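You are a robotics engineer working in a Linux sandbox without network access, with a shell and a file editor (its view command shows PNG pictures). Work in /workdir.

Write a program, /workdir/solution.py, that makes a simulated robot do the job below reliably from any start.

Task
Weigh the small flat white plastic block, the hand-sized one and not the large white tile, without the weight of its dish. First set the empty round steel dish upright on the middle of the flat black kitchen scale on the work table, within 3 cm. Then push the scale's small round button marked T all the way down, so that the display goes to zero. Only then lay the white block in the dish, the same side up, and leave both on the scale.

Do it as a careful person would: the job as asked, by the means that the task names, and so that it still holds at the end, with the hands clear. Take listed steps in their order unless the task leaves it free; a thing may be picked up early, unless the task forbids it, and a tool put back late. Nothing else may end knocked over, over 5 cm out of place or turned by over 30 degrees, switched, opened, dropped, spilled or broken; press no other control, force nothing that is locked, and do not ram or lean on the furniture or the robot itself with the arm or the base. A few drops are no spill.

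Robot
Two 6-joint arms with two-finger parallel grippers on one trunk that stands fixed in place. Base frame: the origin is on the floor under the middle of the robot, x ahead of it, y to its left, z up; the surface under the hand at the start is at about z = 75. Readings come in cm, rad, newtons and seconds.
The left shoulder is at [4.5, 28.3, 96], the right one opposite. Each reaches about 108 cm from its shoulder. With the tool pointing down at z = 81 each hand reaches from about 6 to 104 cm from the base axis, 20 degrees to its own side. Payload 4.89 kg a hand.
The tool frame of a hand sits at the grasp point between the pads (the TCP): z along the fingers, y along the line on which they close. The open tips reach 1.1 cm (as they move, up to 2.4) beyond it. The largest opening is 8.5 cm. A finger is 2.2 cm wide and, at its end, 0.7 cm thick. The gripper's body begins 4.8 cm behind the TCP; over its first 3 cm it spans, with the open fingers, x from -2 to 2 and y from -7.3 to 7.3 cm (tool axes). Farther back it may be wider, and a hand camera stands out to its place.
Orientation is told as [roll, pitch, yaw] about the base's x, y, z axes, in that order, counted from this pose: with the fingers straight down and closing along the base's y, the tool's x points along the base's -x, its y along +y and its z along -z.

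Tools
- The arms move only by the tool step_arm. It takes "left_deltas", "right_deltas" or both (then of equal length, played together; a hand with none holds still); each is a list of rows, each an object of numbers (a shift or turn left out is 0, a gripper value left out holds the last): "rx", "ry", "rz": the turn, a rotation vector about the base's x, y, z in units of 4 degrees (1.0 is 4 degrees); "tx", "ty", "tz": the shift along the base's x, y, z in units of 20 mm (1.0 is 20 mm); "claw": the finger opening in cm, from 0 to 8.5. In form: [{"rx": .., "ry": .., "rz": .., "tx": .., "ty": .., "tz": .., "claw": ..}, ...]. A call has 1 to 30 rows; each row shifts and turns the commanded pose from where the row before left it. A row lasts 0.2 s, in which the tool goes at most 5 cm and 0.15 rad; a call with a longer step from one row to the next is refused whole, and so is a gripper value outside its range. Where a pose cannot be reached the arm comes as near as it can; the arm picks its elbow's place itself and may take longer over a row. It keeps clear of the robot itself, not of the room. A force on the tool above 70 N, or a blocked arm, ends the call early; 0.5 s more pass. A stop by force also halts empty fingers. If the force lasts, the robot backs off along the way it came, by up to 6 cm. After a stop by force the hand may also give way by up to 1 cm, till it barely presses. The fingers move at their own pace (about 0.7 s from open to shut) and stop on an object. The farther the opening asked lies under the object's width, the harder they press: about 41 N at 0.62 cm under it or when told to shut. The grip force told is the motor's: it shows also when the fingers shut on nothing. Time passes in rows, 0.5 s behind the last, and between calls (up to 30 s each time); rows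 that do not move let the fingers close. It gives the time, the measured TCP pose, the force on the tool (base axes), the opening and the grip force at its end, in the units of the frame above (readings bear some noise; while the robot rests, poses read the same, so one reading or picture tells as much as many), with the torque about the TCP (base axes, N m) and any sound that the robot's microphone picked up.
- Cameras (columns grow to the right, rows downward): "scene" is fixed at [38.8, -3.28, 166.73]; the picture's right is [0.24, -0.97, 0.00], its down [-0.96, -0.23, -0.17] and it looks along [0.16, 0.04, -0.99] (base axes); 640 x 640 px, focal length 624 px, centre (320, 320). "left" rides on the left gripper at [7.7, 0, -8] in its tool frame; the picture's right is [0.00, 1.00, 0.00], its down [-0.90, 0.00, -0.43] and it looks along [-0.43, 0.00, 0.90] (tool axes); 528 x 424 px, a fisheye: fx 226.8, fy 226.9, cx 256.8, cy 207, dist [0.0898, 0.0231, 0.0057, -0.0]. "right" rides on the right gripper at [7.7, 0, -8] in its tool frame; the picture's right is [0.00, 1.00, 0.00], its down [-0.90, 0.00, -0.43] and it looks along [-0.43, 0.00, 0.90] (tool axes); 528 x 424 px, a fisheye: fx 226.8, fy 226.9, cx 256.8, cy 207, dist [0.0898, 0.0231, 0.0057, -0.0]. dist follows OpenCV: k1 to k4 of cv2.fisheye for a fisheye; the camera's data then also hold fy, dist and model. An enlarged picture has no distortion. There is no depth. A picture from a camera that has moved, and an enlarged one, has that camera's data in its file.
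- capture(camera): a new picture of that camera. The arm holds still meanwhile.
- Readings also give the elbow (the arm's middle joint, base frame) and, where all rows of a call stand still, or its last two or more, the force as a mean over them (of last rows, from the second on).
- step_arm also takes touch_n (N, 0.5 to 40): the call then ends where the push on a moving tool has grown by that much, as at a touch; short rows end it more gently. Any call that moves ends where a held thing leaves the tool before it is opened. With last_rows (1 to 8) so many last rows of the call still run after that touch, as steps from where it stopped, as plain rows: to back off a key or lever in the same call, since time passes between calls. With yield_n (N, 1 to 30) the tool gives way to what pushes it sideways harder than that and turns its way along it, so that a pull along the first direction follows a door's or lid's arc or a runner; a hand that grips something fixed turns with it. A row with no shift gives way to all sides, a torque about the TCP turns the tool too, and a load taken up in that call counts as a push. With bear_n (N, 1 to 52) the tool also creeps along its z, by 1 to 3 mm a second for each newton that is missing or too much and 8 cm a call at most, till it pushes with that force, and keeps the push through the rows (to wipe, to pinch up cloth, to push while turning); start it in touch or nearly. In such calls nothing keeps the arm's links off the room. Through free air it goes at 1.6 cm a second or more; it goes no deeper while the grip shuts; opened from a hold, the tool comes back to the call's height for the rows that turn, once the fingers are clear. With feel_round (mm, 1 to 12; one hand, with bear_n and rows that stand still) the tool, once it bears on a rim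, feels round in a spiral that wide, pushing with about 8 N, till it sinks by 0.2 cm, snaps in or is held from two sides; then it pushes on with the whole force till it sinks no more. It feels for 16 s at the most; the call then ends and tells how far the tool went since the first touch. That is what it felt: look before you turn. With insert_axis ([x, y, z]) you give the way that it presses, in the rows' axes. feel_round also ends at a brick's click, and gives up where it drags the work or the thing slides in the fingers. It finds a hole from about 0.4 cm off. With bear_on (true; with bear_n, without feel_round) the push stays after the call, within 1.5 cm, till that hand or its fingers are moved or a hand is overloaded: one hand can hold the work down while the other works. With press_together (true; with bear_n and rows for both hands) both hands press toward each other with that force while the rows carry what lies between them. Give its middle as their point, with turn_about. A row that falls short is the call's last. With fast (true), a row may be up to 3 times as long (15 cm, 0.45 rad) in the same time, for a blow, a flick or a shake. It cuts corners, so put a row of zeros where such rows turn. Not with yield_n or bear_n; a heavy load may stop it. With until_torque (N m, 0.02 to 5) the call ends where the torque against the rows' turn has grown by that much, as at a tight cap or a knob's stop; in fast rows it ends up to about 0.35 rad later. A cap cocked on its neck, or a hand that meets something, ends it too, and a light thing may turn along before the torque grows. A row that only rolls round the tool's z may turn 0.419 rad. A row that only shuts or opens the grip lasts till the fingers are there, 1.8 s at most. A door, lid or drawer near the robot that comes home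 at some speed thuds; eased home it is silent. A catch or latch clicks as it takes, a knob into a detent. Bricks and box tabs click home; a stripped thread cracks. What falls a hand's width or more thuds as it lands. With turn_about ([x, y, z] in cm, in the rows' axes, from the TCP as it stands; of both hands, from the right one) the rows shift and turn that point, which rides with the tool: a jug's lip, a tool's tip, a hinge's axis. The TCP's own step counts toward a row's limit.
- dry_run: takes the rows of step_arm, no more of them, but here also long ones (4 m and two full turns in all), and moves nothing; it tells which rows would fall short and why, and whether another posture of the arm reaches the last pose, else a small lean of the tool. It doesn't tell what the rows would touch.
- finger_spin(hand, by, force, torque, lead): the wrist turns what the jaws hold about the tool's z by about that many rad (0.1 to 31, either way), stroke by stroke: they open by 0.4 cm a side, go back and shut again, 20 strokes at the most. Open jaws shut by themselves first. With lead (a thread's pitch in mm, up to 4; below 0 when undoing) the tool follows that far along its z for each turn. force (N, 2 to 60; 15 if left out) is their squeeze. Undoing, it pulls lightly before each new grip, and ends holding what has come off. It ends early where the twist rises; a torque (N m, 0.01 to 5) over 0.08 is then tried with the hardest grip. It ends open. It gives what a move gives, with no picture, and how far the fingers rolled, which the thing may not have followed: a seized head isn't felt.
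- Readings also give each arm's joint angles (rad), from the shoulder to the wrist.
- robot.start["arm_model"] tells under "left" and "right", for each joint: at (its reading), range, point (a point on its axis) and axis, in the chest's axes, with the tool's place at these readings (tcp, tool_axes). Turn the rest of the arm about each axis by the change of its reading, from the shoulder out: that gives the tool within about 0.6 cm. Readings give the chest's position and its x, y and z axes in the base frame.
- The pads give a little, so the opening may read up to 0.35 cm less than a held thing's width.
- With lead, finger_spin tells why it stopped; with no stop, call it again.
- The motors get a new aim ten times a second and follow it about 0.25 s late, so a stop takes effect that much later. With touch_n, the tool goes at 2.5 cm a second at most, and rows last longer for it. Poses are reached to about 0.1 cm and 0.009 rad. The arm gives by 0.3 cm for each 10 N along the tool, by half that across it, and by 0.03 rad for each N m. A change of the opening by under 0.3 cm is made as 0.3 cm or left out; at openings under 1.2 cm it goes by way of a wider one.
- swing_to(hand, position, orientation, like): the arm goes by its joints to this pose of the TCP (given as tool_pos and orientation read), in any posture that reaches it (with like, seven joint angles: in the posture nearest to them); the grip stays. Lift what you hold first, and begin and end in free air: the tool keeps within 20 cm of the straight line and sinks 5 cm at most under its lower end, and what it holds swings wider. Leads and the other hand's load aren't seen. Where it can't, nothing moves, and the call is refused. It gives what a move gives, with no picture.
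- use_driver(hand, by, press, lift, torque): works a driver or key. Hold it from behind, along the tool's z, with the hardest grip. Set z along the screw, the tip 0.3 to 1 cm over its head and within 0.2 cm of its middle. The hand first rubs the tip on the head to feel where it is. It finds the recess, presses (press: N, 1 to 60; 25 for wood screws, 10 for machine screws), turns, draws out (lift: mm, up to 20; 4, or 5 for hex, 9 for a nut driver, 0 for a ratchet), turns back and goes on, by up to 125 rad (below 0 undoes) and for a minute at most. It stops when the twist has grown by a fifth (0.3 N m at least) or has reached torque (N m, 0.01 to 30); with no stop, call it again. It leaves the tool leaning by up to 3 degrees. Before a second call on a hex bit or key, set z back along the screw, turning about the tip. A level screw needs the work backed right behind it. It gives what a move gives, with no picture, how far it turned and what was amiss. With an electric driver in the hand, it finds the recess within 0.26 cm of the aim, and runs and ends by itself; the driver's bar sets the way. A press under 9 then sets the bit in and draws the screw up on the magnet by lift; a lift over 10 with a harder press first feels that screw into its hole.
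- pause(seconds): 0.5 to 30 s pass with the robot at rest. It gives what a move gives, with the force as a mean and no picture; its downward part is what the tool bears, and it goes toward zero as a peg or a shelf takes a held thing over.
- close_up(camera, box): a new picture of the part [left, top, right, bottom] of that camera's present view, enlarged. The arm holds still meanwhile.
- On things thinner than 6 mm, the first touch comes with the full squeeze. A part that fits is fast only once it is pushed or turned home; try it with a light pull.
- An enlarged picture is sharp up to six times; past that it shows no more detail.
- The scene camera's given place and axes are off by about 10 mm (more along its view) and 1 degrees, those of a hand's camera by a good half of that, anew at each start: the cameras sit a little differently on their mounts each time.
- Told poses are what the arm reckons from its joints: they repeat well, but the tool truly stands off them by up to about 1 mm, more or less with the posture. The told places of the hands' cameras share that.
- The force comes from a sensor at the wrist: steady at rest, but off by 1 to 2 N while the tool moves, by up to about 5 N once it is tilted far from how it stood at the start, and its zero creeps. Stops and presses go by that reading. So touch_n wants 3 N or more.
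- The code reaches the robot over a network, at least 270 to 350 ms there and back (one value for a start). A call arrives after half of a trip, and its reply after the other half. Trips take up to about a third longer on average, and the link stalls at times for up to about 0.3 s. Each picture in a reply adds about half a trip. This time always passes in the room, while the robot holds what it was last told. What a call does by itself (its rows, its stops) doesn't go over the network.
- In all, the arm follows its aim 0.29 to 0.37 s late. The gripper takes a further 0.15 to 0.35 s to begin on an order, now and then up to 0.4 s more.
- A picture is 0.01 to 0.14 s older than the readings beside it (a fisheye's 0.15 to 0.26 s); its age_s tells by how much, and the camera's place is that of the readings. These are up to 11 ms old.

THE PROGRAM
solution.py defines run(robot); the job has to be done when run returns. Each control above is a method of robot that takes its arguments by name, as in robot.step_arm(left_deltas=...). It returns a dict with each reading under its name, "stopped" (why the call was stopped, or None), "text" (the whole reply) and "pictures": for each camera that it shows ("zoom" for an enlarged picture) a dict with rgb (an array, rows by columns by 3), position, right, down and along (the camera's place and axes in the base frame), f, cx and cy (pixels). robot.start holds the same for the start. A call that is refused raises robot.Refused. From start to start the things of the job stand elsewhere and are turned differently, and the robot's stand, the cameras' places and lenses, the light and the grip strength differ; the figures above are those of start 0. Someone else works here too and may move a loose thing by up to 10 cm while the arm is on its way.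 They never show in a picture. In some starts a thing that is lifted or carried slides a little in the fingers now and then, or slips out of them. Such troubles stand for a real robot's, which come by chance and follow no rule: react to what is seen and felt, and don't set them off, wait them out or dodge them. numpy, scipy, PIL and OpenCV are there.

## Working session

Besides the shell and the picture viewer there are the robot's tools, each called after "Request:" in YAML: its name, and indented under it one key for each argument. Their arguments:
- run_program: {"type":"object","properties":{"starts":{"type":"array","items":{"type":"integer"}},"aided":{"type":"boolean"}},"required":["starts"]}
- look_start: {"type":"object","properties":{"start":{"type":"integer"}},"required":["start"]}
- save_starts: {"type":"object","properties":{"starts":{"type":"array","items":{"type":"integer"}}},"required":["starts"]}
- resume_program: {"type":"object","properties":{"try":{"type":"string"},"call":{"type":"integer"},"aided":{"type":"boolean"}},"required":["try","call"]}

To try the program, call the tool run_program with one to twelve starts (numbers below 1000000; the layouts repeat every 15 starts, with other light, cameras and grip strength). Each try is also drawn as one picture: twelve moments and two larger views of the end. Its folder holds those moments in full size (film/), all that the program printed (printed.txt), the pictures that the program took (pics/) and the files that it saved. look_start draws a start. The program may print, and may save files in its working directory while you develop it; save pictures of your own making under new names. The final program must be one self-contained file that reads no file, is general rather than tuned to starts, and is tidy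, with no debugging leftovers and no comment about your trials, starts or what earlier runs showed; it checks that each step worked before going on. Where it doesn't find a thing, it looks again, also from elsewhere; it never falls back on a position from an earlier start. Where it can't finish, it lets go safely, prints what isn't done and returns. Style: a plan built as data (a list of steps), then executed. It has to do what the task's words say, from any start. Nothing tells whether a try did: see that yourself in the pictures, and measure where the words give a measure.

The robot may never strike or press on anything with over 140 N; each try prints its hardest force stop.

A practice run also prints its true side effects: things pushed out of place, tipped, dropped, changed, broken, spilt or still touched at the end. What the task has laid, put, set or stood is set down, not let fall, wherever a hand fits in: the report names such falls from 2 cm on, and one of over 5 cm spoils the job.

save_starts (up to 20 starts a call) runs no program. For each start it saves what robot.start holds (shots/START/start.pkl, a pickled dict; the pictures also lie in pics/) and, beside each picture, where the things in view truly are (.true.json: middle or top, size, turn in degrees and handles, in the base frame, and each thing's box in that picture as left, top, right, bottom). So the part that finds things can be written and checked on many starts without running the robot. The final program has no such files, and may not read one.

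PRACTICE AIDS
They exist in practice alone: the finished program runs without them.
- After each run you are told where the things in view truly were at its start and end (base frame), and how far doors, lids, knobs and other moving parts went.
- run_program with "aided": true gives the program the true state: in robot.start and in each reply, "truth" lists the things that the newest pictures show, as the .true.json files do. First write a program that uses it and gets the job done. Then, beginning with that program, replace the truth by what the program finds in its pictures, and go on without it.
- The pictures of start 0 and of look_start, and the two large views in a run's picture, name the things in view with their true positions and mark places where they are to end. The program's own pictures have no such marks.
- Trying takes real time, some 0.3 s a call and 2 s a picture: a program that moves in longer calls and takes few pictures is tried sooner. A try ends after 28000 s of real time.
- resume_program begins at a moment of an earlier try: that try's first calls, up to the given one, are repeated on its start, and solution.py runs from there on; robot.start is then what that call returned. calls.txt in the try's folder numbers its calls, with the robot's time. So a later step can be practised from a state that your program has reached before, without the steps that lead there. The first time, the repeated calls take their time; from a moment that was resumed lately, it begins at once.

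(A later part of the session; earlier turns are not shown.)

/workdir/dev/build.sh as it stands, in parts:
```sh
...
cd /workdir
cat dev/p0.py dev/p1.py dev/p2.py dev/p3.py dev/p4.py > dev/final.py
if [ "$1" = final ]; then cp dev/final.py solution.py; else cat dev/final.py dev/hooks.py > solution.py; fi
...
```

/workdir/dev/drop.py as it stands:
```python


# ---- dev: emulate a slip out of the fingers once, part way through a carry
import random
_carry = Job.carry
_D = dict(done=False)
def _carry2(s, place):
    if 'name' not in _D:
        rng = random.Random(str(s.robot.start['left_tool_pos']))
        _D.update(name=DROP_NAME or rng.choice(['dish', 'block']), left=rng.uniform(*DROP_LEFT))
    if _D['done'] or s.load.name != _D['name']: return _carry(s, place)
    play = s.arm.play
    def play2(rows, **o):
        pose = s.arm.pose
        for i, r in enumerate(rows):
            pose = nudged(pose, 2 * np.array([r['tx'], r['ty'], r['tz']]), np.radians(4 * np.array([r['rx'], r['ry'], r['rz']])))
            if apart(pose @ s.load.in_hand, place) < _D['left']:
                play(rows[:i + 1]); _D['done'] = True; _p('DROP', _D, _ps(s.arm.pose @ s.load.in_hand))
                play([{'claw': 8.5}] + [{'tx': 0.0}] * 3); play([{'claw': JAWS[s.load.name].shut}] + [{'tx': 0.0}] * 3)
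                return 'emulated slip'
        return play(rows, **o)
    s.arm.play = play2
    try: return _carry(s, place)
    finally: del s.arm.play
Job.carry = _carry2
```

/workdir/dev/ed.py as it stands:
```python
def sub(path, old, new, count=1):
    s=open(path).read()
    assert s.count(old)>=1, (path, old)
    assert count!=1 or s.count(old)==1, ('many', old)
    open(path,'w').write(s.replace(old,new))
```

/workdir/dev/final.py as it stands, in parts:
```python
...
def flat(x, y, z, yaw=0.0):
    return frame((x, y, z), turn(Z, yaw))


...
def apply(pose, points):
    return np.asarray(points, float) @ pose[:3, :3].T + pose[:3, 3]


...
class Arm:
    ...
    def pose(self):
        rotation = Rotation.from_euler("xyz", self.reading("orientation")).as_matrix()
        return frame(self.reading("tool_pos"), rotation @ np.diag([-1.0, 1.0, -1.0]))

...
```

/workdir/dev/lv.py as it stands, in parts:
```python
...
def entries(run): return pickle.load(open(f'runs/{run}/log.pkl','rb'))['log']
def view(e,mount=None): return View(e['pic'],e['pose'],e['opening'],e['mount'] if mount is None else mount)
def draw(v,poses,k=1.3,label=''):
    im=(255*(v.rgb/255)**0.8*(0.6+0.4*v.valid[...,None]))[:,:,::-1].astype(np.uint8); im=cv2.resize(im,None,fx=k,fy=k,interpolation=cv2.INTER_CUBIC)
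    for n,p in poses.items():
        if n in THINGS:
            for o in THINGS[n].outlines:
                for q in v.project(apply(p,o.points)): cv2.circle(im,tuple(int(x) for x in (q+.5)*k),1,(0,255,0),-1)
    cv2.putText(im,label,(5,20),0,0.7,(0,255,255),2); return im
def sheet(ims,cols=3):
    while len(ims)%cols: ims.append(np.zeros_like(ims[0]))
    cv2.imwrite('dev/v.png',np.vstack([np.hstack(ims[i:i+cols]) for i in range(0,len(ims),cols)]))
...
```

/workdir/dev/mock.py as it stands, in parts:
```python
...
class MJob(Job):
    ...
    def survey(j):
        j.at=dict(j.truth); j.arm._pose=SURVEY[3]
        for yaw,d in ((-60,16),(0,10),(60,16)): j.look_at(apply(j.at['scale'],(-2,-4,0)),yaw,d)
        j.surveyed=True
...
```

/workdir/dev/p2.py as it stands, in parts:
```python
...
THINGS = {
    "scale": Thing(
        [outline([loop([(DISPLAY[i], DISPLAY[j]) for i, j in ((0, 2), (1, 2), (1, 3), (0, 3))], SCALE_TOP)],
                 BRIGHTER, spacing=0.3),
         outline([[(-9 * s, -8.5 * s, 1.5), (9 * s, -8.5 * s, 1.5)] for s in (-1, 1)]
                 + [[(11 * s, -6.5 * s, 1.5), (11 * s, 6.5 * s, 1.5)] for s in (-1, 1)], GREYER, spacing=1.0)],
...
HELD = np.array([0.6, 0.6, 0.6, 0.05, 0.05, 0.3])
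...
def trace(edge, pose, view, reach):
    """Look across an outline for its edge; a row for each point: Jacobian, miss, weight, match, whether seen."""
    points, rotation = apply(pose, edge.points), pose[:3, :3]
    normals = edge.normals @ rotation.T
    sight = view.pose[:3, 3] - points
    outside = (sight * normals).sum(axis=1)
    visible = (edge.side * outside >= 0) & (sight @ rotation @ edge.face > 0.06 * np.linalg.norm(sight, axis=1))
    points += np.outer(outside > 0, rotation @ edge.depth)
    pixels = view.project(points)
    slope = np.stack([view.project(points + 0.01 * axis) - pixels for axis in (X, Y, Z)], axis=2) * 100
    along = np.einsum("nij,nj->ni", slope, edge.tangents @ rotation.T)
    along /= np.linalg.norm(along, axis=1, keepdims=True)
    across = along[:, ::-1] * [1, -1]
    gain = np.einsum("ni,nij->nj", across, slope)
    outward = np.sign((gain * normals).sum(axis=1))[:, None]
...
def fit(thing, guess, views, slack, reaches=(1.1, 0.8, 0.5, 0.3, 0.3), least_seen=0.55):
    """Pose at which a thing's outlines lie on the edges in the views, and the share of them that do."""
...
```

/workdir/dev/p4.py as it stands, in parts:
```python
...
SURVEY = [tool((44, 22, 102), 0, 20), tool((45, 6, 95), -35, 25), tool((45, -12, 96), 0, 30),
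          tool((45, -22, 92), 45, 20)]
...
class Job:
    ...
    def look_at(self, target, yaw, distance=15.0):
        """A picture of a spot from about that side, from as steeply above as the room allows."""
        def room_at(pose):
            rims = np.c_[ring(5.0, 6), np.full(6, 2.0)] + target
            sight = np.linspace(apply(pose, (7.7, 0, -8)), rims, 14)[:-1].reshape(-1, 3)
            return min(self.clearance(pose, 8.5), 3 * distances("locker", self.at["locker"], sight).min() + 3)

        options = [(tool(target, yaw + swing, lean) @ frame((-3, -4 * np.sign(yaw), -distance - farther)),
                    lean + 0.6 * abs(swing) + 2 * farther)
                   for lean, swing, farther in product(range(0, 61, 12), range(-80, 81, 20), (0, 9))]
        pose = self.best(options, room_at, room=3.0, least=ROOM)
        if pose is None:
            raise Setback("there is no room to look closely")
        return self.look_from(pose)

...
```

```bash
cd /workdir && cat > dev/t24.py <<'EOF'
exec(open('dev/mock.py').read())
for s in (2,0,11):
    j=MJob(s); j.survey(); lk=j.at['locker']
    for x,y in ((10,17.5),(15,19),(5,17),(0,17),(-4,14),(-5,0),(-4,-12),(-8,-10)):
        t=apply(lk,(x,y,0)); name='dish' if y>10 else 'block'; j.at=dict(j.truth); j.at[name]=flat(*t); j.arm._pose=SURVEY[1]; row=[]
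        for yaw in (30,-35,50,-15):
            try: j.look_at(t,yaw)
            except Setback as e: row.append(str(e)); continue
            c=apply(j.arm.pose,(7.7,0,-8))-t-4*Z*(name=='dish'); row.append('el %2.0f az %4.0f d %2.0f'%(np.degrees(np.arcsin(c[2]/np.linalg.norm(c))),np.degrees(np.arctan2(-c[1],-c[0])),np.linalg.norm(c)))
        print(s,name,x,y,' | '.join(row))
EOF
OMP_NUM_THREADS=1 python3 dev/t24.py
```

```text
2 dish 10 17.5 el 15 az   18 d 31 | el 27 az  -43 d 31 | el 15 az   18 d 31 | el 27 az  -43 d 31
2 dish 15 19 el 15 az  -42 d 31 | el 34 az  -88 d 21 | el 15 az  -22 d 31 | el 34 az  -88 d 21
2 dish 5 17 el 27 az   18 d 31 | el  9 az  -45 d 23 | el 27 az   18 d 31 | el  9 az  -25 d 23
2 dish 0 17 el 21 az   21 d 22 | el 34 az  -28 d 21 | el 21 az   21 d 22 | el 34 az  -28 d 21
2 dish -4 14 el 47 az    6 d 21 | el 34 az  -48 d 21 | el 47 az    6 d 21 | el 47 az  -11 d 21
2 block -5 0 el 53 az   26 d 24 | el 53 az  -11 d 24 | el 53 az   26 d 24 | el 53 az  -11 d 24
2 block -4 -12 el 53 az    6 d 24 | el 53 az  -11 d 24 | el 53 az    6 d 24 | el 53 az  -11 d 24
2 block -8 -10 el 53 az   26 d 24 | el 65 az  -18 d 24 | el 53 az   26 d 24 | el 65 az  -18 d 24
0 dish 10 17.5 el 15 az   18 d 31 | el 27 az  -43 d 31 | el 15 az   18 d 31 | el 27 az  -43 d 31
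0 dish 15 19 el 15 az  -42 d 31 | el 34 az  -88 d 21 | el 15 az  -22 d 31 | el 34 az  -88 d 21
0 dish 5 17 el 27 az   18 d 31 | el  9 az  -45 d 23 | el 27 az   18 d 31 | el  9 az  -25 d 23
0 dish 0 17 el 21 az   21 d 22 | el 34 az  -28 d 21 | el 21 az   21 d 22 | el 34 az  -28 d 21
0 dish -4 14 el 47 az    6 d 21 | el 34 az  -48 d 21 | el 47 az    6 d 21 | el 47 az  -11 d 21
0 block -5 0 el 53 az   26 d 24 | el 53 az  -11 d 24 | el 53 az   26 d 24 | el 53 az  -11 d 24
0 block -4 -12 el 42 az    3 d 24 | el 53 az  -11 d 24 | el 42 az    3 d 24 | el 53 az  -11 d 24
0 block -8 -10 el 65 az   -7 d 24 | el 65 az  -18 d 24 | el 65 az   -7 d 24 | el 65 az  -18 d 24
11 dish 10 17.5 el 15 az   18 d 31 | el 27 az  -43 d 31 | el 15 az   18 d 31 | el 27 az  -43 d 31
11 dish 15 19 el 15 az  -42 d 31 | el 34 az  -88 d 21 | el 15 az  -22 d 31 | el 34 az  -88 d 21
11 dish 5 17 el 27 az   18 d 31 | el  9 az  -45 d 23 | el 27 az   18 d 31 | el  9 az  -25 d 23
11 dish 0 17 el 21 az   21 d 22 | el 34 az  -28 d 21 | el 21 az   21 d 22 | el 34 az  -28 d 21
11 dish -4 14 el 47 az    6 d 21 | el 34 az  -48 d 21 | el 47 az    6 d 21 | el 47 az  -11 d 21
11 block -5 0 el 53 az   26 d 24 | el 53 az  -11 d 24 | el 53 az   26 d 24 | el 53 az  -11 d 24
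11 block -4 -12 el 53 az    6 d 24 | el 53 az  -11 d 24 | el 53 az    6 d 24 | el 53 az  -11 d 24
11 block -8 -10 el 65 az   13 d 24 | el 65 az  -18 d 24 | el 65 az   13 d 24 | el 65 az  -18 d 24
```

```bash
cd /workdir && cat > /tmp/e7.py <<'EOF'
exec(open('dev/ed.py').read())
sub('dev/p2.py',"edge.face > 0.06 *","edge.face > 0.15 *")
sub('dev/p4.py',"lean + 0.6 * abs(swing) + 2 * farther)","lean ** 2 / 40 + 0.6 * abs(swing) + 2 * farther)")
EOF
python3 /tmp/e7.py && dev/build.sh && export OMP_NUM_THREADS=1 OPENBLAS_NUM_THREADS=1 && timeout 300 python3 dev/t23.py 015_start17 014 | head -8; python3 dev/fuzz.py dish 60 100 0.35; python3 dev/fuzz.py block 60 100; dev/build.sh && (echo 'DROP_NAME="dish"; DROP_LEFT=(3,16)'; cat dev/drop.py) >> solution.py && python3 -m py_compile solution.py
```

```text
1246 solution.py
survey 7 mean [ 0.07  0.15  0.19  0.26 10.09] min [0.06 0.05 0.09 0.11 9.73] max [ 0.1   0.22  0.31  0.47 10.37]
dish 27 mean [ 0.22 -0.21  0.22  0.84  0.    0.84] min [ 0.11 -4.97  0.    0.7   0.    0.7 ] max [0.75 0.04 5.   0.89 0.   0.89]
     014_start77 61 [ 0.52 -4.97  5.    0.8   0.    0.8 ]
     015_start17 31 [0.75 0.02 0.   0.7  0.   0.7 ]
block 9 mean [0.22 0.27 0.67 0.98 0.87 0.11] min [ 0.04 -1.12  0.    0.94  0.8   0.08] max [0.32 2.18 2.   0.99 0.91 0.14]
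0 of 40 time 4.572414541244507 9.434189319610596
0 of 40 time 4.577794873714447 11.928046226501465
1246 solution.py
```

Request:
run_program:
  starts: [76,72,22,57,63]
  aided: true

```text
start 76: the program ran to its end; ended at 269 s after 118 calls; force stops 0; side effects: none; picture: runs/016_start76/film.png
truly, at the start (base frame, cm): steel parts dish middle [65.5, 5.0, 77.1], turned -90.0 degrees; kitchen scale pan top [72.8, 24.0, 76.8], turned -90.0 degrees; kitchen scale tare button middle [62.4, 18.5, 76.9], slid to -0.0 (shut 0.0, open 0.2); white plastic block middle [61.3, -22.9, 75.7], turned 91.0 degrees; dish top [65.5, 5.0, 76.4], turned -90.0 degrees; laptop tray middle [78.2, -13.8, 98.5], turned to -0.0 degrees (shut 0.0, open 40.0); tray side clamp middle [74.0, -34.1, 97.6], slid to 0.0 (shut 0.0, open 6.4); lens locker door middle [70.6, -13.3, 82.7], turned to 0.0 degrees (shut 0.0, open 100.0); kitchen scale middle [71.0, 24.0, 75.9], turned -90.0 degrees; aluminium lens locker middle [77.2, -14.6, 83.1], turned -90.0 degrees; tray side clamp middle [74.1, 6.5, 97.6], slid to 0.0 (shut 0.0, open 6.4); steel test disc middle [66.4, -29.6, 75.1], turned -70.0 degrees; stop screw middle [63.7, -37.8, 77.9], turned -90.0 degrees; steel tag middle [87.7, 50.1, 75.5], turned -73.0 degrees; laptop middle [97.0, 27.5, 75.9], turned -90.0 degrees; white backing tile middle [74.2, -49.4, 78.0], turned -90.0 degrees
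truly, at the end (base frame, cm): steel parts dish middle [72.1, 23.7, 78.9], turned -82.0 degrees; kitchen scale pan top [72.8, 24.0, 76.8], turned -90.0 degrees; kitchen scale tare button middle [62.4, 18.5, 76.9], slid to -0.0 (shut 0.0, open 0.2); white plastic block middle [72.1, 24.1, 79.7], turned 83.0 degrees; dish top [72.1, 23.7, 78.2], turned -82.0 degrees; tray side clamp middle [74.1, 6.5, 97.6], slid to 0.0 (shut 0.0, open 6.4); kitchen scale middle [71.0, 24.0, 75.9], turned -90.0 degrees
truly, parts that move: kitchen scale tare button slides from 0 (shut) to 2 (open) mm: -0 at the start, -0 to 2 on the way, -0 at the end; laptop tray turns from 0 (shut) to 40 (open) degrees: -0 at the start, -0 to -0 on the way, -0 at the end; tray side clamp slides from 0 (shut) to 64 (open) mm: 0 at the start, 0 to 0 on the way, 0 at the end; lens locker door turns from 0 (shut) to 100 (open) degrees: 0 at the start, 0 to 0 on the way, 0 at the end; next design key slides from 0 (shut) to 2 (open) mm: -0 at the start, -0 to -0 on the way, -0 at the end; mark key slides from 0 (shut) to 2 (open) mm: -0 at the start, -0 to -0 on the way, -0 at the end; laptop lid turns from 0 (shut) to 120 (open) degrees: 106 at the start, 106 to 106 on the way, 106 at the end; frame key slides from 0 (shut) to 2 (open) mm: -0 at the start, -0 to -0 on the way, -0 at the end
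While trying to set the dish on the middle of the scale: the arm was stopped: emulated slip.
While trying to lay the block in the dish: the block is not where it was.
Done: the block lies in the dish on the tared scale.

start 72: the program ran to its end; ended at 248 s after 105 calls; force stops 0; side effects: none; picture: runs/016_start72/film.png
truly, at the start (base frame, cm): steel parts dish middle [60.7, -0.9, 77.1], turned -4.0 degrees; kitchen scale pan top [67.8, 19.0, 76.8], turned -90.0 degrees; kitchen scale tare button middle [57.4, 13.5, 76.9], slid to -0.0 (shut 0.0, open 0.2); white plastic block middle [57.1, -26.7, 75.7], turned -94.0 degrees; dish top [60.7, -0.9, 76.4], turned -4.0 degrees; tray side clamp middle [69.1, 1.5, 97.6], slid to 0.0 (shut 0.0, open 6.4); laptop tray middle [73.2, -18.8, 98.5], turned to -0.0 degrees (shut 0.0, open 40.0); tray side clamp middle [69.1, -39.1, 97.6], slid to 0.0 (shut 0.0, open 6.4); lens locker door middle [65.6, -18.3, 82.7], turned to 0.0 degrees (shut 0.0, open 100.0); kitchen scale middle [66.0, 19.0, 75.9], turned -90.0 degrees; steel test disc middle [61.4, -34.6, 75.1], turned -70.0 degrees; stop screw middle [58.8, -42.7, 77.9], turned -90.0 degrees; aluminium lens locker middle [72.2, -19.5, 83.1], turned -90.0 degrees; motor lead middle [75.6, -32.2, 75.6]; round metal plug middle [75.9, -37.0, 75.8], turned -86.0 degrees; coiled motor lead middle [84.2, -32.2, 77.3], turned -90.0 degrees
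truly, at the end (base frame, cm): steel parts dish middle [67.3, 19.0, 78.9], turned -3.0 degrees; kitchen scale pan top [67.8, 19.0, 76.8], turned -90.0 degrees; kitchen scale tare button middle [57.4, 13.5, 76.9], slid to -0.0 (shut 0.0, open 0.2); white plastic block middle [67.4, 18.7, 79.7], turned -94.0 degrees; dish top [67.3, 19.0, 78.2], turned -3.0 degrees; tray side clamp middle [69.1, 1.5, 97.6], slid to 0.0 (shut 0.0, open 6.4); kitchen scale middle [66.0, 19.0, 75.9], turned -90.0 degrees; tray side clamp middle [69.1, -39.1, 97.6], slid to 0.0 (shut 0.0, open 6.4); stop screw middle [58.8, -42.7, 77.9], turned -90.0 degrees
truly, parts that move: kitchen scale tare button slides from 0 (shut) to 2 (open) mm: -0 at the start, -0 to 2 on the way, -0 at the end; tray side clamp slides from 0 (shut) to 64 (open) mm: 0 at the start, 0 to 0 on the way, 0 at the end; laptop tray turns from 0 (shut) to 40 (open) degrees: -0 at the start, -0 to -0 on the way, -0 at the end; lens locker door turns from 0 (shut) to 100 (open) degrees: 0 at the start, 0 to 0 on the way, 0 at the end; laptop lid turns from 0 (shut) to 120 (open) degrees: 106 at the start, 106 to 106 on the way, 106 at the end; next design key slides from 0 (shut) to 2 (open) mm: -0 at the start, -0 to -0 on the way, -0 at the end; mark key slides from 0 (shut) to 2 (open) mm: -0 at the start, -0 to -0 on the way, -0 at the end; frame key slides from 0 (shut) to 2 (open) mm: -0 at the start, -0 to -0 on the way, -0 at the end
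While trying to set the dish on the middle of the scale: the arm was stopped: emulated slip.
Done: the block lies in the dish on the tared scale.

start 22: the program ran to its end; ended at 232 s after 105 calls; force stops 0; side effects: none; picture: runs/016_start22/film.png
truly, at the start (base frame, cm): steel parts dish middle [69.1, 5.3, 77.1], turned -166.0 degrees; kitchen scale pan top [72.8, 24.0, 76.8], turned -90.0 degrees; kitchen scale tare button middle [62.4, 18.5, 76.9], slid to -0.0 (shut 0.0, open 0.2); white plastic block middle [61.7, -15.3, 75.7], turned -156.0 degrees; dish top [69.1, 5.3, 76.4], turned -166.0 degrees; lens locker door middle [70.6, -13.3, 82.7], turned to 0.0 degrees (shut 0.0, open 100.0); laptop tray middle [78.2, -13.8, 98.5], turned to -0.0 degrees (shut 0.0, open 40.0); kitchen scale middle [71.0, 24.0, 75.9], turned -90.0 degrees; tray side clamp middle [74.1, 6.5, 97.6], slid to 0.0 (shut 0.0, open 6.4); tray side clamp middle [74.0, -34.1, 97.6], slid to 0.0 (shut 0.0, open 6.4); steel test disc middle [66.4, -29.6, 75.1], turned -70.0 degrees; aluminium lens locker middle [77.2, -14.6, 83.1], turned -90.0 degrees; stop screw middle [63.7, -37.8, 77.9], turned -90.0 degrees; motor lead middle [80.6, -27.2, 75.6]; round metal plug middle [80.9, -32.0, 75.8], turned -86.0 degrees; coiled motor lead middle [89.2, -27.3, 77.3], turned -90.0 degrees
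truly, at the end (base frame, cm): steel parts dish middle [72.4, 24.2, 78.9], turned -166.0 degrees; kitchen scale pan top [72.8, 24.0, 76.8], turned -90.0 degrees; kitchen scale tare button middle [62.4, 18.5, 76.9], slid to -0.0 (shut 0.0, open 0.2); white plastic block middle [72.3, 23.9, 79.7], turned -104.0 degrees; dish top [72.4, 24.2, 78.2], turned -166.0 degrees; tray side clamp middle [74.1, 6.5, 97.6], slid to 0.0 (shut 0.0, open 6.4); kitchen scale middle [71.0, 24.0, 75.9], turned -90.0 degrees
truly, parts that move: kitchen scale tare button slides from 0 (shut) to 2 (open) mm: -0 at the start, -0 to 2 on the way, -0 at the end; lens locker door turns from 0 (shut) to 100 (open) degrees: 0 at the start, 0 to 0 on the way, 0 at the end; laptop tray turns from 0 (shut) to 40 (open) degrees: -0 at the start, -0 to -0 on the way, -0 at the end; tray side clamp slides from 0 (shut) to 64 (open) mm: 0 at the start, 0 to 0 on the way, 0 at the end; laptop lid turns from 0 (shut) to 120 (open) degrees: 106 at the start, 106 to 106 on the way, 106 at the end; next design key slides from 0 (shut) to 2 (open) mm: -0 at the start, -0 to -0 on the way, -0 at the end; mark key slides from 0 (shut) to 2 (open) mm: -0 at the start, -0 to -0 on the way, -0 at the end; frame key slides from 0 (shut) to 2 (open) mm: -0 at the start, -0 to -0 on the way, -0 at the end
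While trying to set the dish on the middle of the scale: the arm was stopped: emulated slip.
Done: the block lies in the dish on the tared scale.

start 57: the program ran to its end; ended at 299 s after 134 calls; force stops 0; side effects: none; picture: runs/016_start57/film.png
truly, at the start (base frame, cm): steel parts dish middle [60.7, -0.9, 77.1], turned -4.0 degrees; kitchen scale pan top [67.8, 19.0, 76.8], turned -90.0 degrees; kitchen scale tare button middle [57.4, 13.5, 76.9], slid to -0.0 (shut 0.0, open 0.2); white plastic block middle [57.1, -26.7, 75.7], turned -95.0 degrees; dish top [60.7, -0.9, 76.4], turned -4.0 degrees; lens locker door middle [65.6, -18.3, 82.7], turned to 0.0 degrees (shut 0.0, open 100.0); laptop tray middle [73.2, -18.8, 98.5], turned to -0.0 degrees (shut 0.0, open 40.0); tray side clamp middle [69.0, -39.1, 97.6], slid to 0.0 (shut 0.0, open 6.4); aluminium lens locker middle [72.2, -19.6, 83.1], turned -90.0 degrees; steel test disc middle [61.4, -34.6, 75.1], turned -70.0 degrees; tray side clamp middle [69.1, 1.5, 97.6], slid to 0.0 (shut 0.0, open 6.4); stop screw middle [58.7, -42.8, 77.9], turned -90.0 degrees; kitchen scale middle [66.0, 19.0, 75.9], turned -90.0 degrees; motor lead middle [75.6, -32.2, 75.6]; coiled motor lead middle [84.2, -32.3, 77.3], turned -90.0 degrees; steel tag middle [82.7, 45.1, 75.5], turned -73.0 degrees
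truly, at the end (base frame, cm): steel parts dish middle [70.6, -0.6, 77.1], turned -5.0 degrees; kitchen scale pan top [67.8, 19.0, 76.8], turned -90.0 degrees; kitchen scale tare button middle [57.4, 13.5, 76.9], slid to -0.0 (shut 0.0, open 0.2); white plastic block middle [57.1, -26.7, 75.7], turned -95.0 degrees; dish top [70.6, -0.6, 76.4], turned -5.0 degrees; tray side clamp middle [69.1, 1.5, 97.6], slid to 0.0 (shut 0.0, open 6.4); kitchen scale middle [66.0, 19.0, 75.9], turned -90.0 degrees; stop screw middle [58.7, -42.8, 77.9], turned -90.0 degrees
truly, parts that move: kitchen scale tare button slides from 0 (shut) to 2 (open) mm: -0 at the start, -0 to -0 on the way, -0 at the end; lens locker door turns from 0 (shut) to 100 (open) degrees: 0 at the start, 0 to 0 on the way, 0 at the end; laptop tray turns from 0 (shut) to 40 (open) degrees: -0 at the start, -0 to -0 on the way, -0 at the end; tray side clamp slides from 0 (shut) to 64 (open) mm: 0 at the start, 0 to 0 on the way, 0 at the end; laptop lid turns from 0 (shut) to 120 (open) degrees: 106 at the start, 106 to 106 on the way, 106 at the end; next design key slides from 0 (shut) to 2 (open) mm: -0 at the start, -0 to -0 on the way, -0 at the end; mark key slides from 0 (shut) to 2 (open) mm: -0 at the start, -0 to -0 on the way, -0 at the end; frame key slides from 0 (shut) to 2 (open) mm: -0 at the start, -0 to -0 on the way, -0 at the end
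While trying to set the dish on the middle of the scale: the dish is not where it was.
While trying to set the dish on the middle of the scale: the dish does not sit in the fingers as it should.
While trying to set the dish on the middle of the scale: the dish does not sit in the fingers as it should.
While trying to set the dish on the middle of the scale: the dish does not sit in the fingers as it should.
While trying to set the dish on the middle of the scale: the dish does not sit in the fingers as it should.
While trying to set the dish on the middle of the scale: the dish does not sit in the fingers as it should.
Not done: set the dish on the middle of the scale; push T so that the display shows zero; slide the block to where the fingers fit round it; lay the block in the dish; take the hand clear and see that all still holds; have the block the same side up as at first

start 63: the program ran to its end; ended at 330 s after 146 calls; force stops 0; side effects: none; picture: runs/016_start63/film.png
truly, at the start (base frame, cm): steel parts dish middle [60.5, -5.0, 77.1], turned -90.0 degrees; kitchen scale pan top [67.8, 14.0, 76.8], turned -90.0 degrees; kitchen scale tare button middle [57.4, 8.5, 76.9], slid to -0.0 (shut 0.0, open 0.2); white plastic block middle [57.2, -23.4, 75.7], turned -23.0 degrees; dish top [60.5, -5.0, 76.4], turned -90.0 degrees; laptop tray middle [73.2, -23.8, 98.5], turned to -0.0 degrees (shut 0.0, open 40.0); tray side clamp middle [69.0, -44.1, 97.6], slid to 0.0 (shut 0.0, open 6.4); lens locker door middle [65.6, -23.3, 82.7], turned to 0.0 degrees (shut 0.0, open 100.0); aluminium lens locker middle [72.2, -24.6, 83.1], turned -90.0 degrees; steel test disc middle [61.4, -39.6, 75.1], turned -70.0 degrees; stop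 screw middle [58.7, -47.8, 77.9], turned -90.0 degrees; tray side clamp middle [69.1, -3.5, 97.6], slid to 0.0 (shut 0.0, open 6.4); kitchen scale middle [66.0, 14.0, 75.9], turned -90.0 degrees; white backing tile middle [69.2, -59.4, 78.0], turned -90.0 degrees; laser head middle [87.1, -62.1, 116.5], slid to -0.0 (shut -10.0, open 12.0); blue stepper drive middle [99.8, -38.6, 79.4], turned -96.0 degrees
truly, at the end (base frame, cm): steel parts dish middle [67.2, 13.9, 78.9], turned -82.0 degrees; kitchen scale pan top [67.7, 13.9, 76.8], turned -90.0 degrees; kitchen scale tare button middle [57.4, 8.4, 76.9], slid to -0.0 (shut 0.0, open 0.2); white plastic block middle [67.2, 13.6, 79.7], turned -96.0 degrees; dish top [67.2, 13.9, 78.2], turned -82.0 degrees; kitchen scale middle [65.9, 13.9, 75.9], turned -90.0 degrees; tray side clamp middle [69.1, -3.5, 97.6], slid to 0.0 (shut 0.0, open 6.4); tray side clamp middle [69.0, -44.1, 97.6], slid to 0.0 (shut 0.0, open 6.4); stop screw middle [58.7, -47.8, 77.9], turned -90.0 degrees
truly, parts that move: kitchen scale tare button slides from 0 (shut) to 2 (open) mm: -0 at the start, -0 to 2 on the way, -0 at the end; laptop tray turns from 0 (shut) to 40 (open) degrees: -0 at the start, -0 to -0 on the way, -0 at the end; tray side clamp slides from 0 (shut) to 64 (open) mm: 0 at the start, 0 to 0 on the way, 0 at the end; lens locker door turns from 0 (shut) to 100 (open) degrees: 0 at the start, 0 to 0 on the way, 0 at the end; laser head slides from -100 (shut) to 120 (open) mm: -0 at the start, -0 to -0 on the way, -0 at the end; next design key slides from 0 (shut) to 2 (open) mm: -0 at the start, -0 to -0 on the way, -0 at the end; mark key slides from 0 (shut) to 2 (open) mm: -0 at the start, -0 to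 -0 on the way, -0 at the end; laptop lid turns from 0 (shut) to 120 (open) degrees: 106 at the start, 106 to 106 on the way, 106 at the end
While trying to set the dish on the middle of the scale: the arm was stopped: emulated slip.
While trying to lay the block in the dish: the arm was stopped: stopped in row 16 (left hand): the held thing left the tool; the commanded pose is now the measured one.
Done: the block lies in the dish on the tared scale.
```

```bash
cd /workdir && grep -v '^          ' runs/016_start57/dev.txt | sed -n '/STEP set the dish/,$p' | cut -c1-150 | sed -n '8,48p'; grep -c . runs/016_start57/dev.txt; grep LOAD runs/016_start57/dev.txt | cut -c1-150; python3 - <<'EOF'
exec(open('dev/lv.py').read().split("if __name__")[0])
L=entries('016_start57'); ims=[]
for i,e in enumerate(L):
    if e['load']:
        for x in (L[i-1],e):
            p=x['pose']@x['load'][1] if x['load'] else x['at']['dish']
            v=view(x); print(x['n'],v.pose[:3,3],fit(THINGS['dish'],p,[v],HELD,(.3,.3,.3,.2))[1],[ (len(o.points),int(trace(o,p,v,.2)[:,9].sum()),trace(o,p,v,.2)[:,8].sum().round()) for o in THINGS['dish'].outlines])
            ims.append(draw(v,dict(dish=p),k=1.4,label=str(x['n'])))
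        break
sheet(ims,2)
EOF
```

```text
STEP look again at what has moved
   #22 t54 l 6   [58.24, 0.22, 89.3] [-18.  -7.   2.] F [-0.7, -1.1, -0.5] w 3.04 
   #23 t56 l 6   [58.16, -5.38, 89.93] [  0. -24.  10.] F [-0.6, 0.1, 0.3] w 3.04 
   #24 t59 l 4  8.5 [58.16, -5.36, 89.94] [  0. -24.  10.] F [-0.7, 0.3, 0.5] w 8.52 
   #25 picture
   #26 t62 l 9   [60.39, 4.24, 89.93] [  0. -24. -35.] F [-0.6, -0.7, -0.6] w 8.52 
   #27 picture
      FIND dish [69.82 -0.85 75.  ] y0 t0.0 sup 0.84 ERR [ 0.12 -0.05  0.  ] tilt 0
   #28 t65 l 5   [59.58, 6.03, 96.25] [  0. -36. -15.] F [-1.2, -1.1, 0.2] w 8.52 
   #29 picture
   #30 t68 l 5   [57.61, -2.75, 96.1] [  0. -36. -10.] F [-1.0, -0.2, 0.5] w 8.52 
   #31 picture
      FIND dish [69.85 -0.84 75.  ] y-0 t0.0 sup 0.86 ERR [ 0.15 -0.04  0.  ] tilt 0
STEP set the dish on the middle of the scale
   #32 t72 l 4  3.0 [57.62, -2.74, 96.1] [  0. -36. -10.] F [-1.2, -0.5, 0.2] w 2.96 
   #33 t74 l 2   [55.71, -2.74, 96.08] [  0. -36. -10.] F [-0.6, -0.7, 0.4] w 2.96 
   #34 t76 l 8   [63.39, 7.22, 89.26] [-22. -34. -32.] F [-1.5, -2.1, -0.5] w 2.96 
   #35 t79 l 7   [73.47, 7.12, 82.21] [-22. -34. -32.] F [-1.5, -1.8, -0.3] w 2.96 
   #36 picture
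      fit dish 1 [69.95 -0.79 75.  ] y-0 t0.0 sup 0.83 ERR [ 0.25  0.02 -0.  ] tilt 0
      fit dish 1 [69.96 -0.78 75.  ] y-0 t0.0 sup 0.82 ERR [ 0.26  0.02 -0.  ] tilt 0
   #37 t82 l 9 {'touch_n': 6.0}  [74.55, 4.71, 78.98] [-22. -34. -32.] F [-1.2, -1.7, -0.1] w 2.96 
   #38 t84 l 4  0.0 [74.49, 4.67, 79.06] [-22. -34. -32.] F [-2.7, -3.7, 2.3] w 0.64 
   #39 t87 l 7   [74.55, 4.68, 82.6] [-22. -34. -32.] F [-1.0, -2.2, -3.6] w 0.64 
   #40 picture
      LOAD dish [69.95 -0.79 75.  ] y-0 t0.0 sups 0.42 0.54 slid [-0.1 -0.  -3.5] [-0.  0. -0.] ERR [ 0.05 -0.08 -3.4 ] tilt 1
SETBACK the dish does not sit in the fingers as it should
   #41 t91 l 17 {'touch_n': 4.0}  [74.57, 4.68, 79.54] [-22. -34. -32.] F [-1.5, -1.6, -3.2] w 0.6 stopped in row 13 (left hand): the force on the too
   #42 t93 l 4  3.0 [74.58, 4.69, 79.56] [-22. -34. -33.] F [-1.5, -1.7, -0.4] w 3.0 
   #43 t96 l 7   [73.54, 7.28, 82.78] [-22. -34. -32.] F [-1.0, -1.7, -0.4] w 3.0 
STEP look again at what has moved
   #44 t99 l 9   [62.74, 9.16, 96.64] [ -0. -36. -35.] F [-1.0, -1.4, -0.3] w 3.0 
   #45 t101 l 4  8.5 [62.75, 9.15, 96.64] [ -0. -36. -35.] F [-0.8, -1.5, 0.0] w 8.48 
   #46 picture
   #47 t104 l 7   [57.77, -2.7, 96.65] [  0. -36. -10.] F [-1.3, 0.1, 0.4] w 8.48 
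   #48 picture
      FIND dish [70.16 -0.94 75.  ] y0 t0.0 sup 0.85 ERR [ 0.16 -0.04  0.  ] tilt 0
   #49 t108 l 10   [65.17, 14.97, 92.97] [ -0.   0. -15.] F [-0.7, -0.1, 0.1] w 8.48 
   #50 t110 l 5   [70.09, 22.04, 90.0] [ -0.  -0. -15.] F [-0.5, -0.3, -0.1] w 8.48 
   #51 picture
   #52 t114 l 13   [71.2, 18.55, 89.99] [ 0.  0. 50.] F [-0.5, 0.5, 0.1] w 8.48 
586
      LOAD dish [69.95 -0.79 75.  ] y-0 t0.0 sups 0.42 0.54 slid [-0.1 -0.  -3.5] [-0.  0. -0.] ERR [ 0.05 -0.08 -3.4 ] tilt 1
      LOAD dish [70.26 -0.92 75.  ] y-0 t0.0 sups 0.41 0.51 slid [ 0.  -0.  -3.6] [-0.  0. -0.] ERR [ 0.16 -0.22 -3.6 ] tilt 1
      LOAD dish [70.29 -0.73 75.  ] y0 t0.0 sups 0.43 0.51 slid [ 0.   0.1 -3.6] [-0.  0.  0.] ERR [ 0.09  0.08 -3.6 ] tilt 0
      LOAD dish [70.42 -0.8  75.  ] y0 t0.0 sups 0.43 0.54 slid [-0.   0.  -3.4] [-0.  0. -0.] ERR [ 0.02 -0.1  -3.4 ] tilt 0
      LOAD dish [70.62 -0.68 75.  ] y0 t0.0 sups 0.45 0.52 slid [-0.1  0.  -3.4] [ 0.  0. -0.] ERR [ 0.02 -0.08 -3.4 ] tilt 1
36 [66.76 14.86 84.09] 0.8335725589716267 [(90, 82, np.float64(71.0)), (40, 25, np.float64(17.0))]
40 [67.86 12.45 84.37] 0.42133546060511284 [(90, 17, np.float64(14.0)), (40, 21, np.float64(15.0))]
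```

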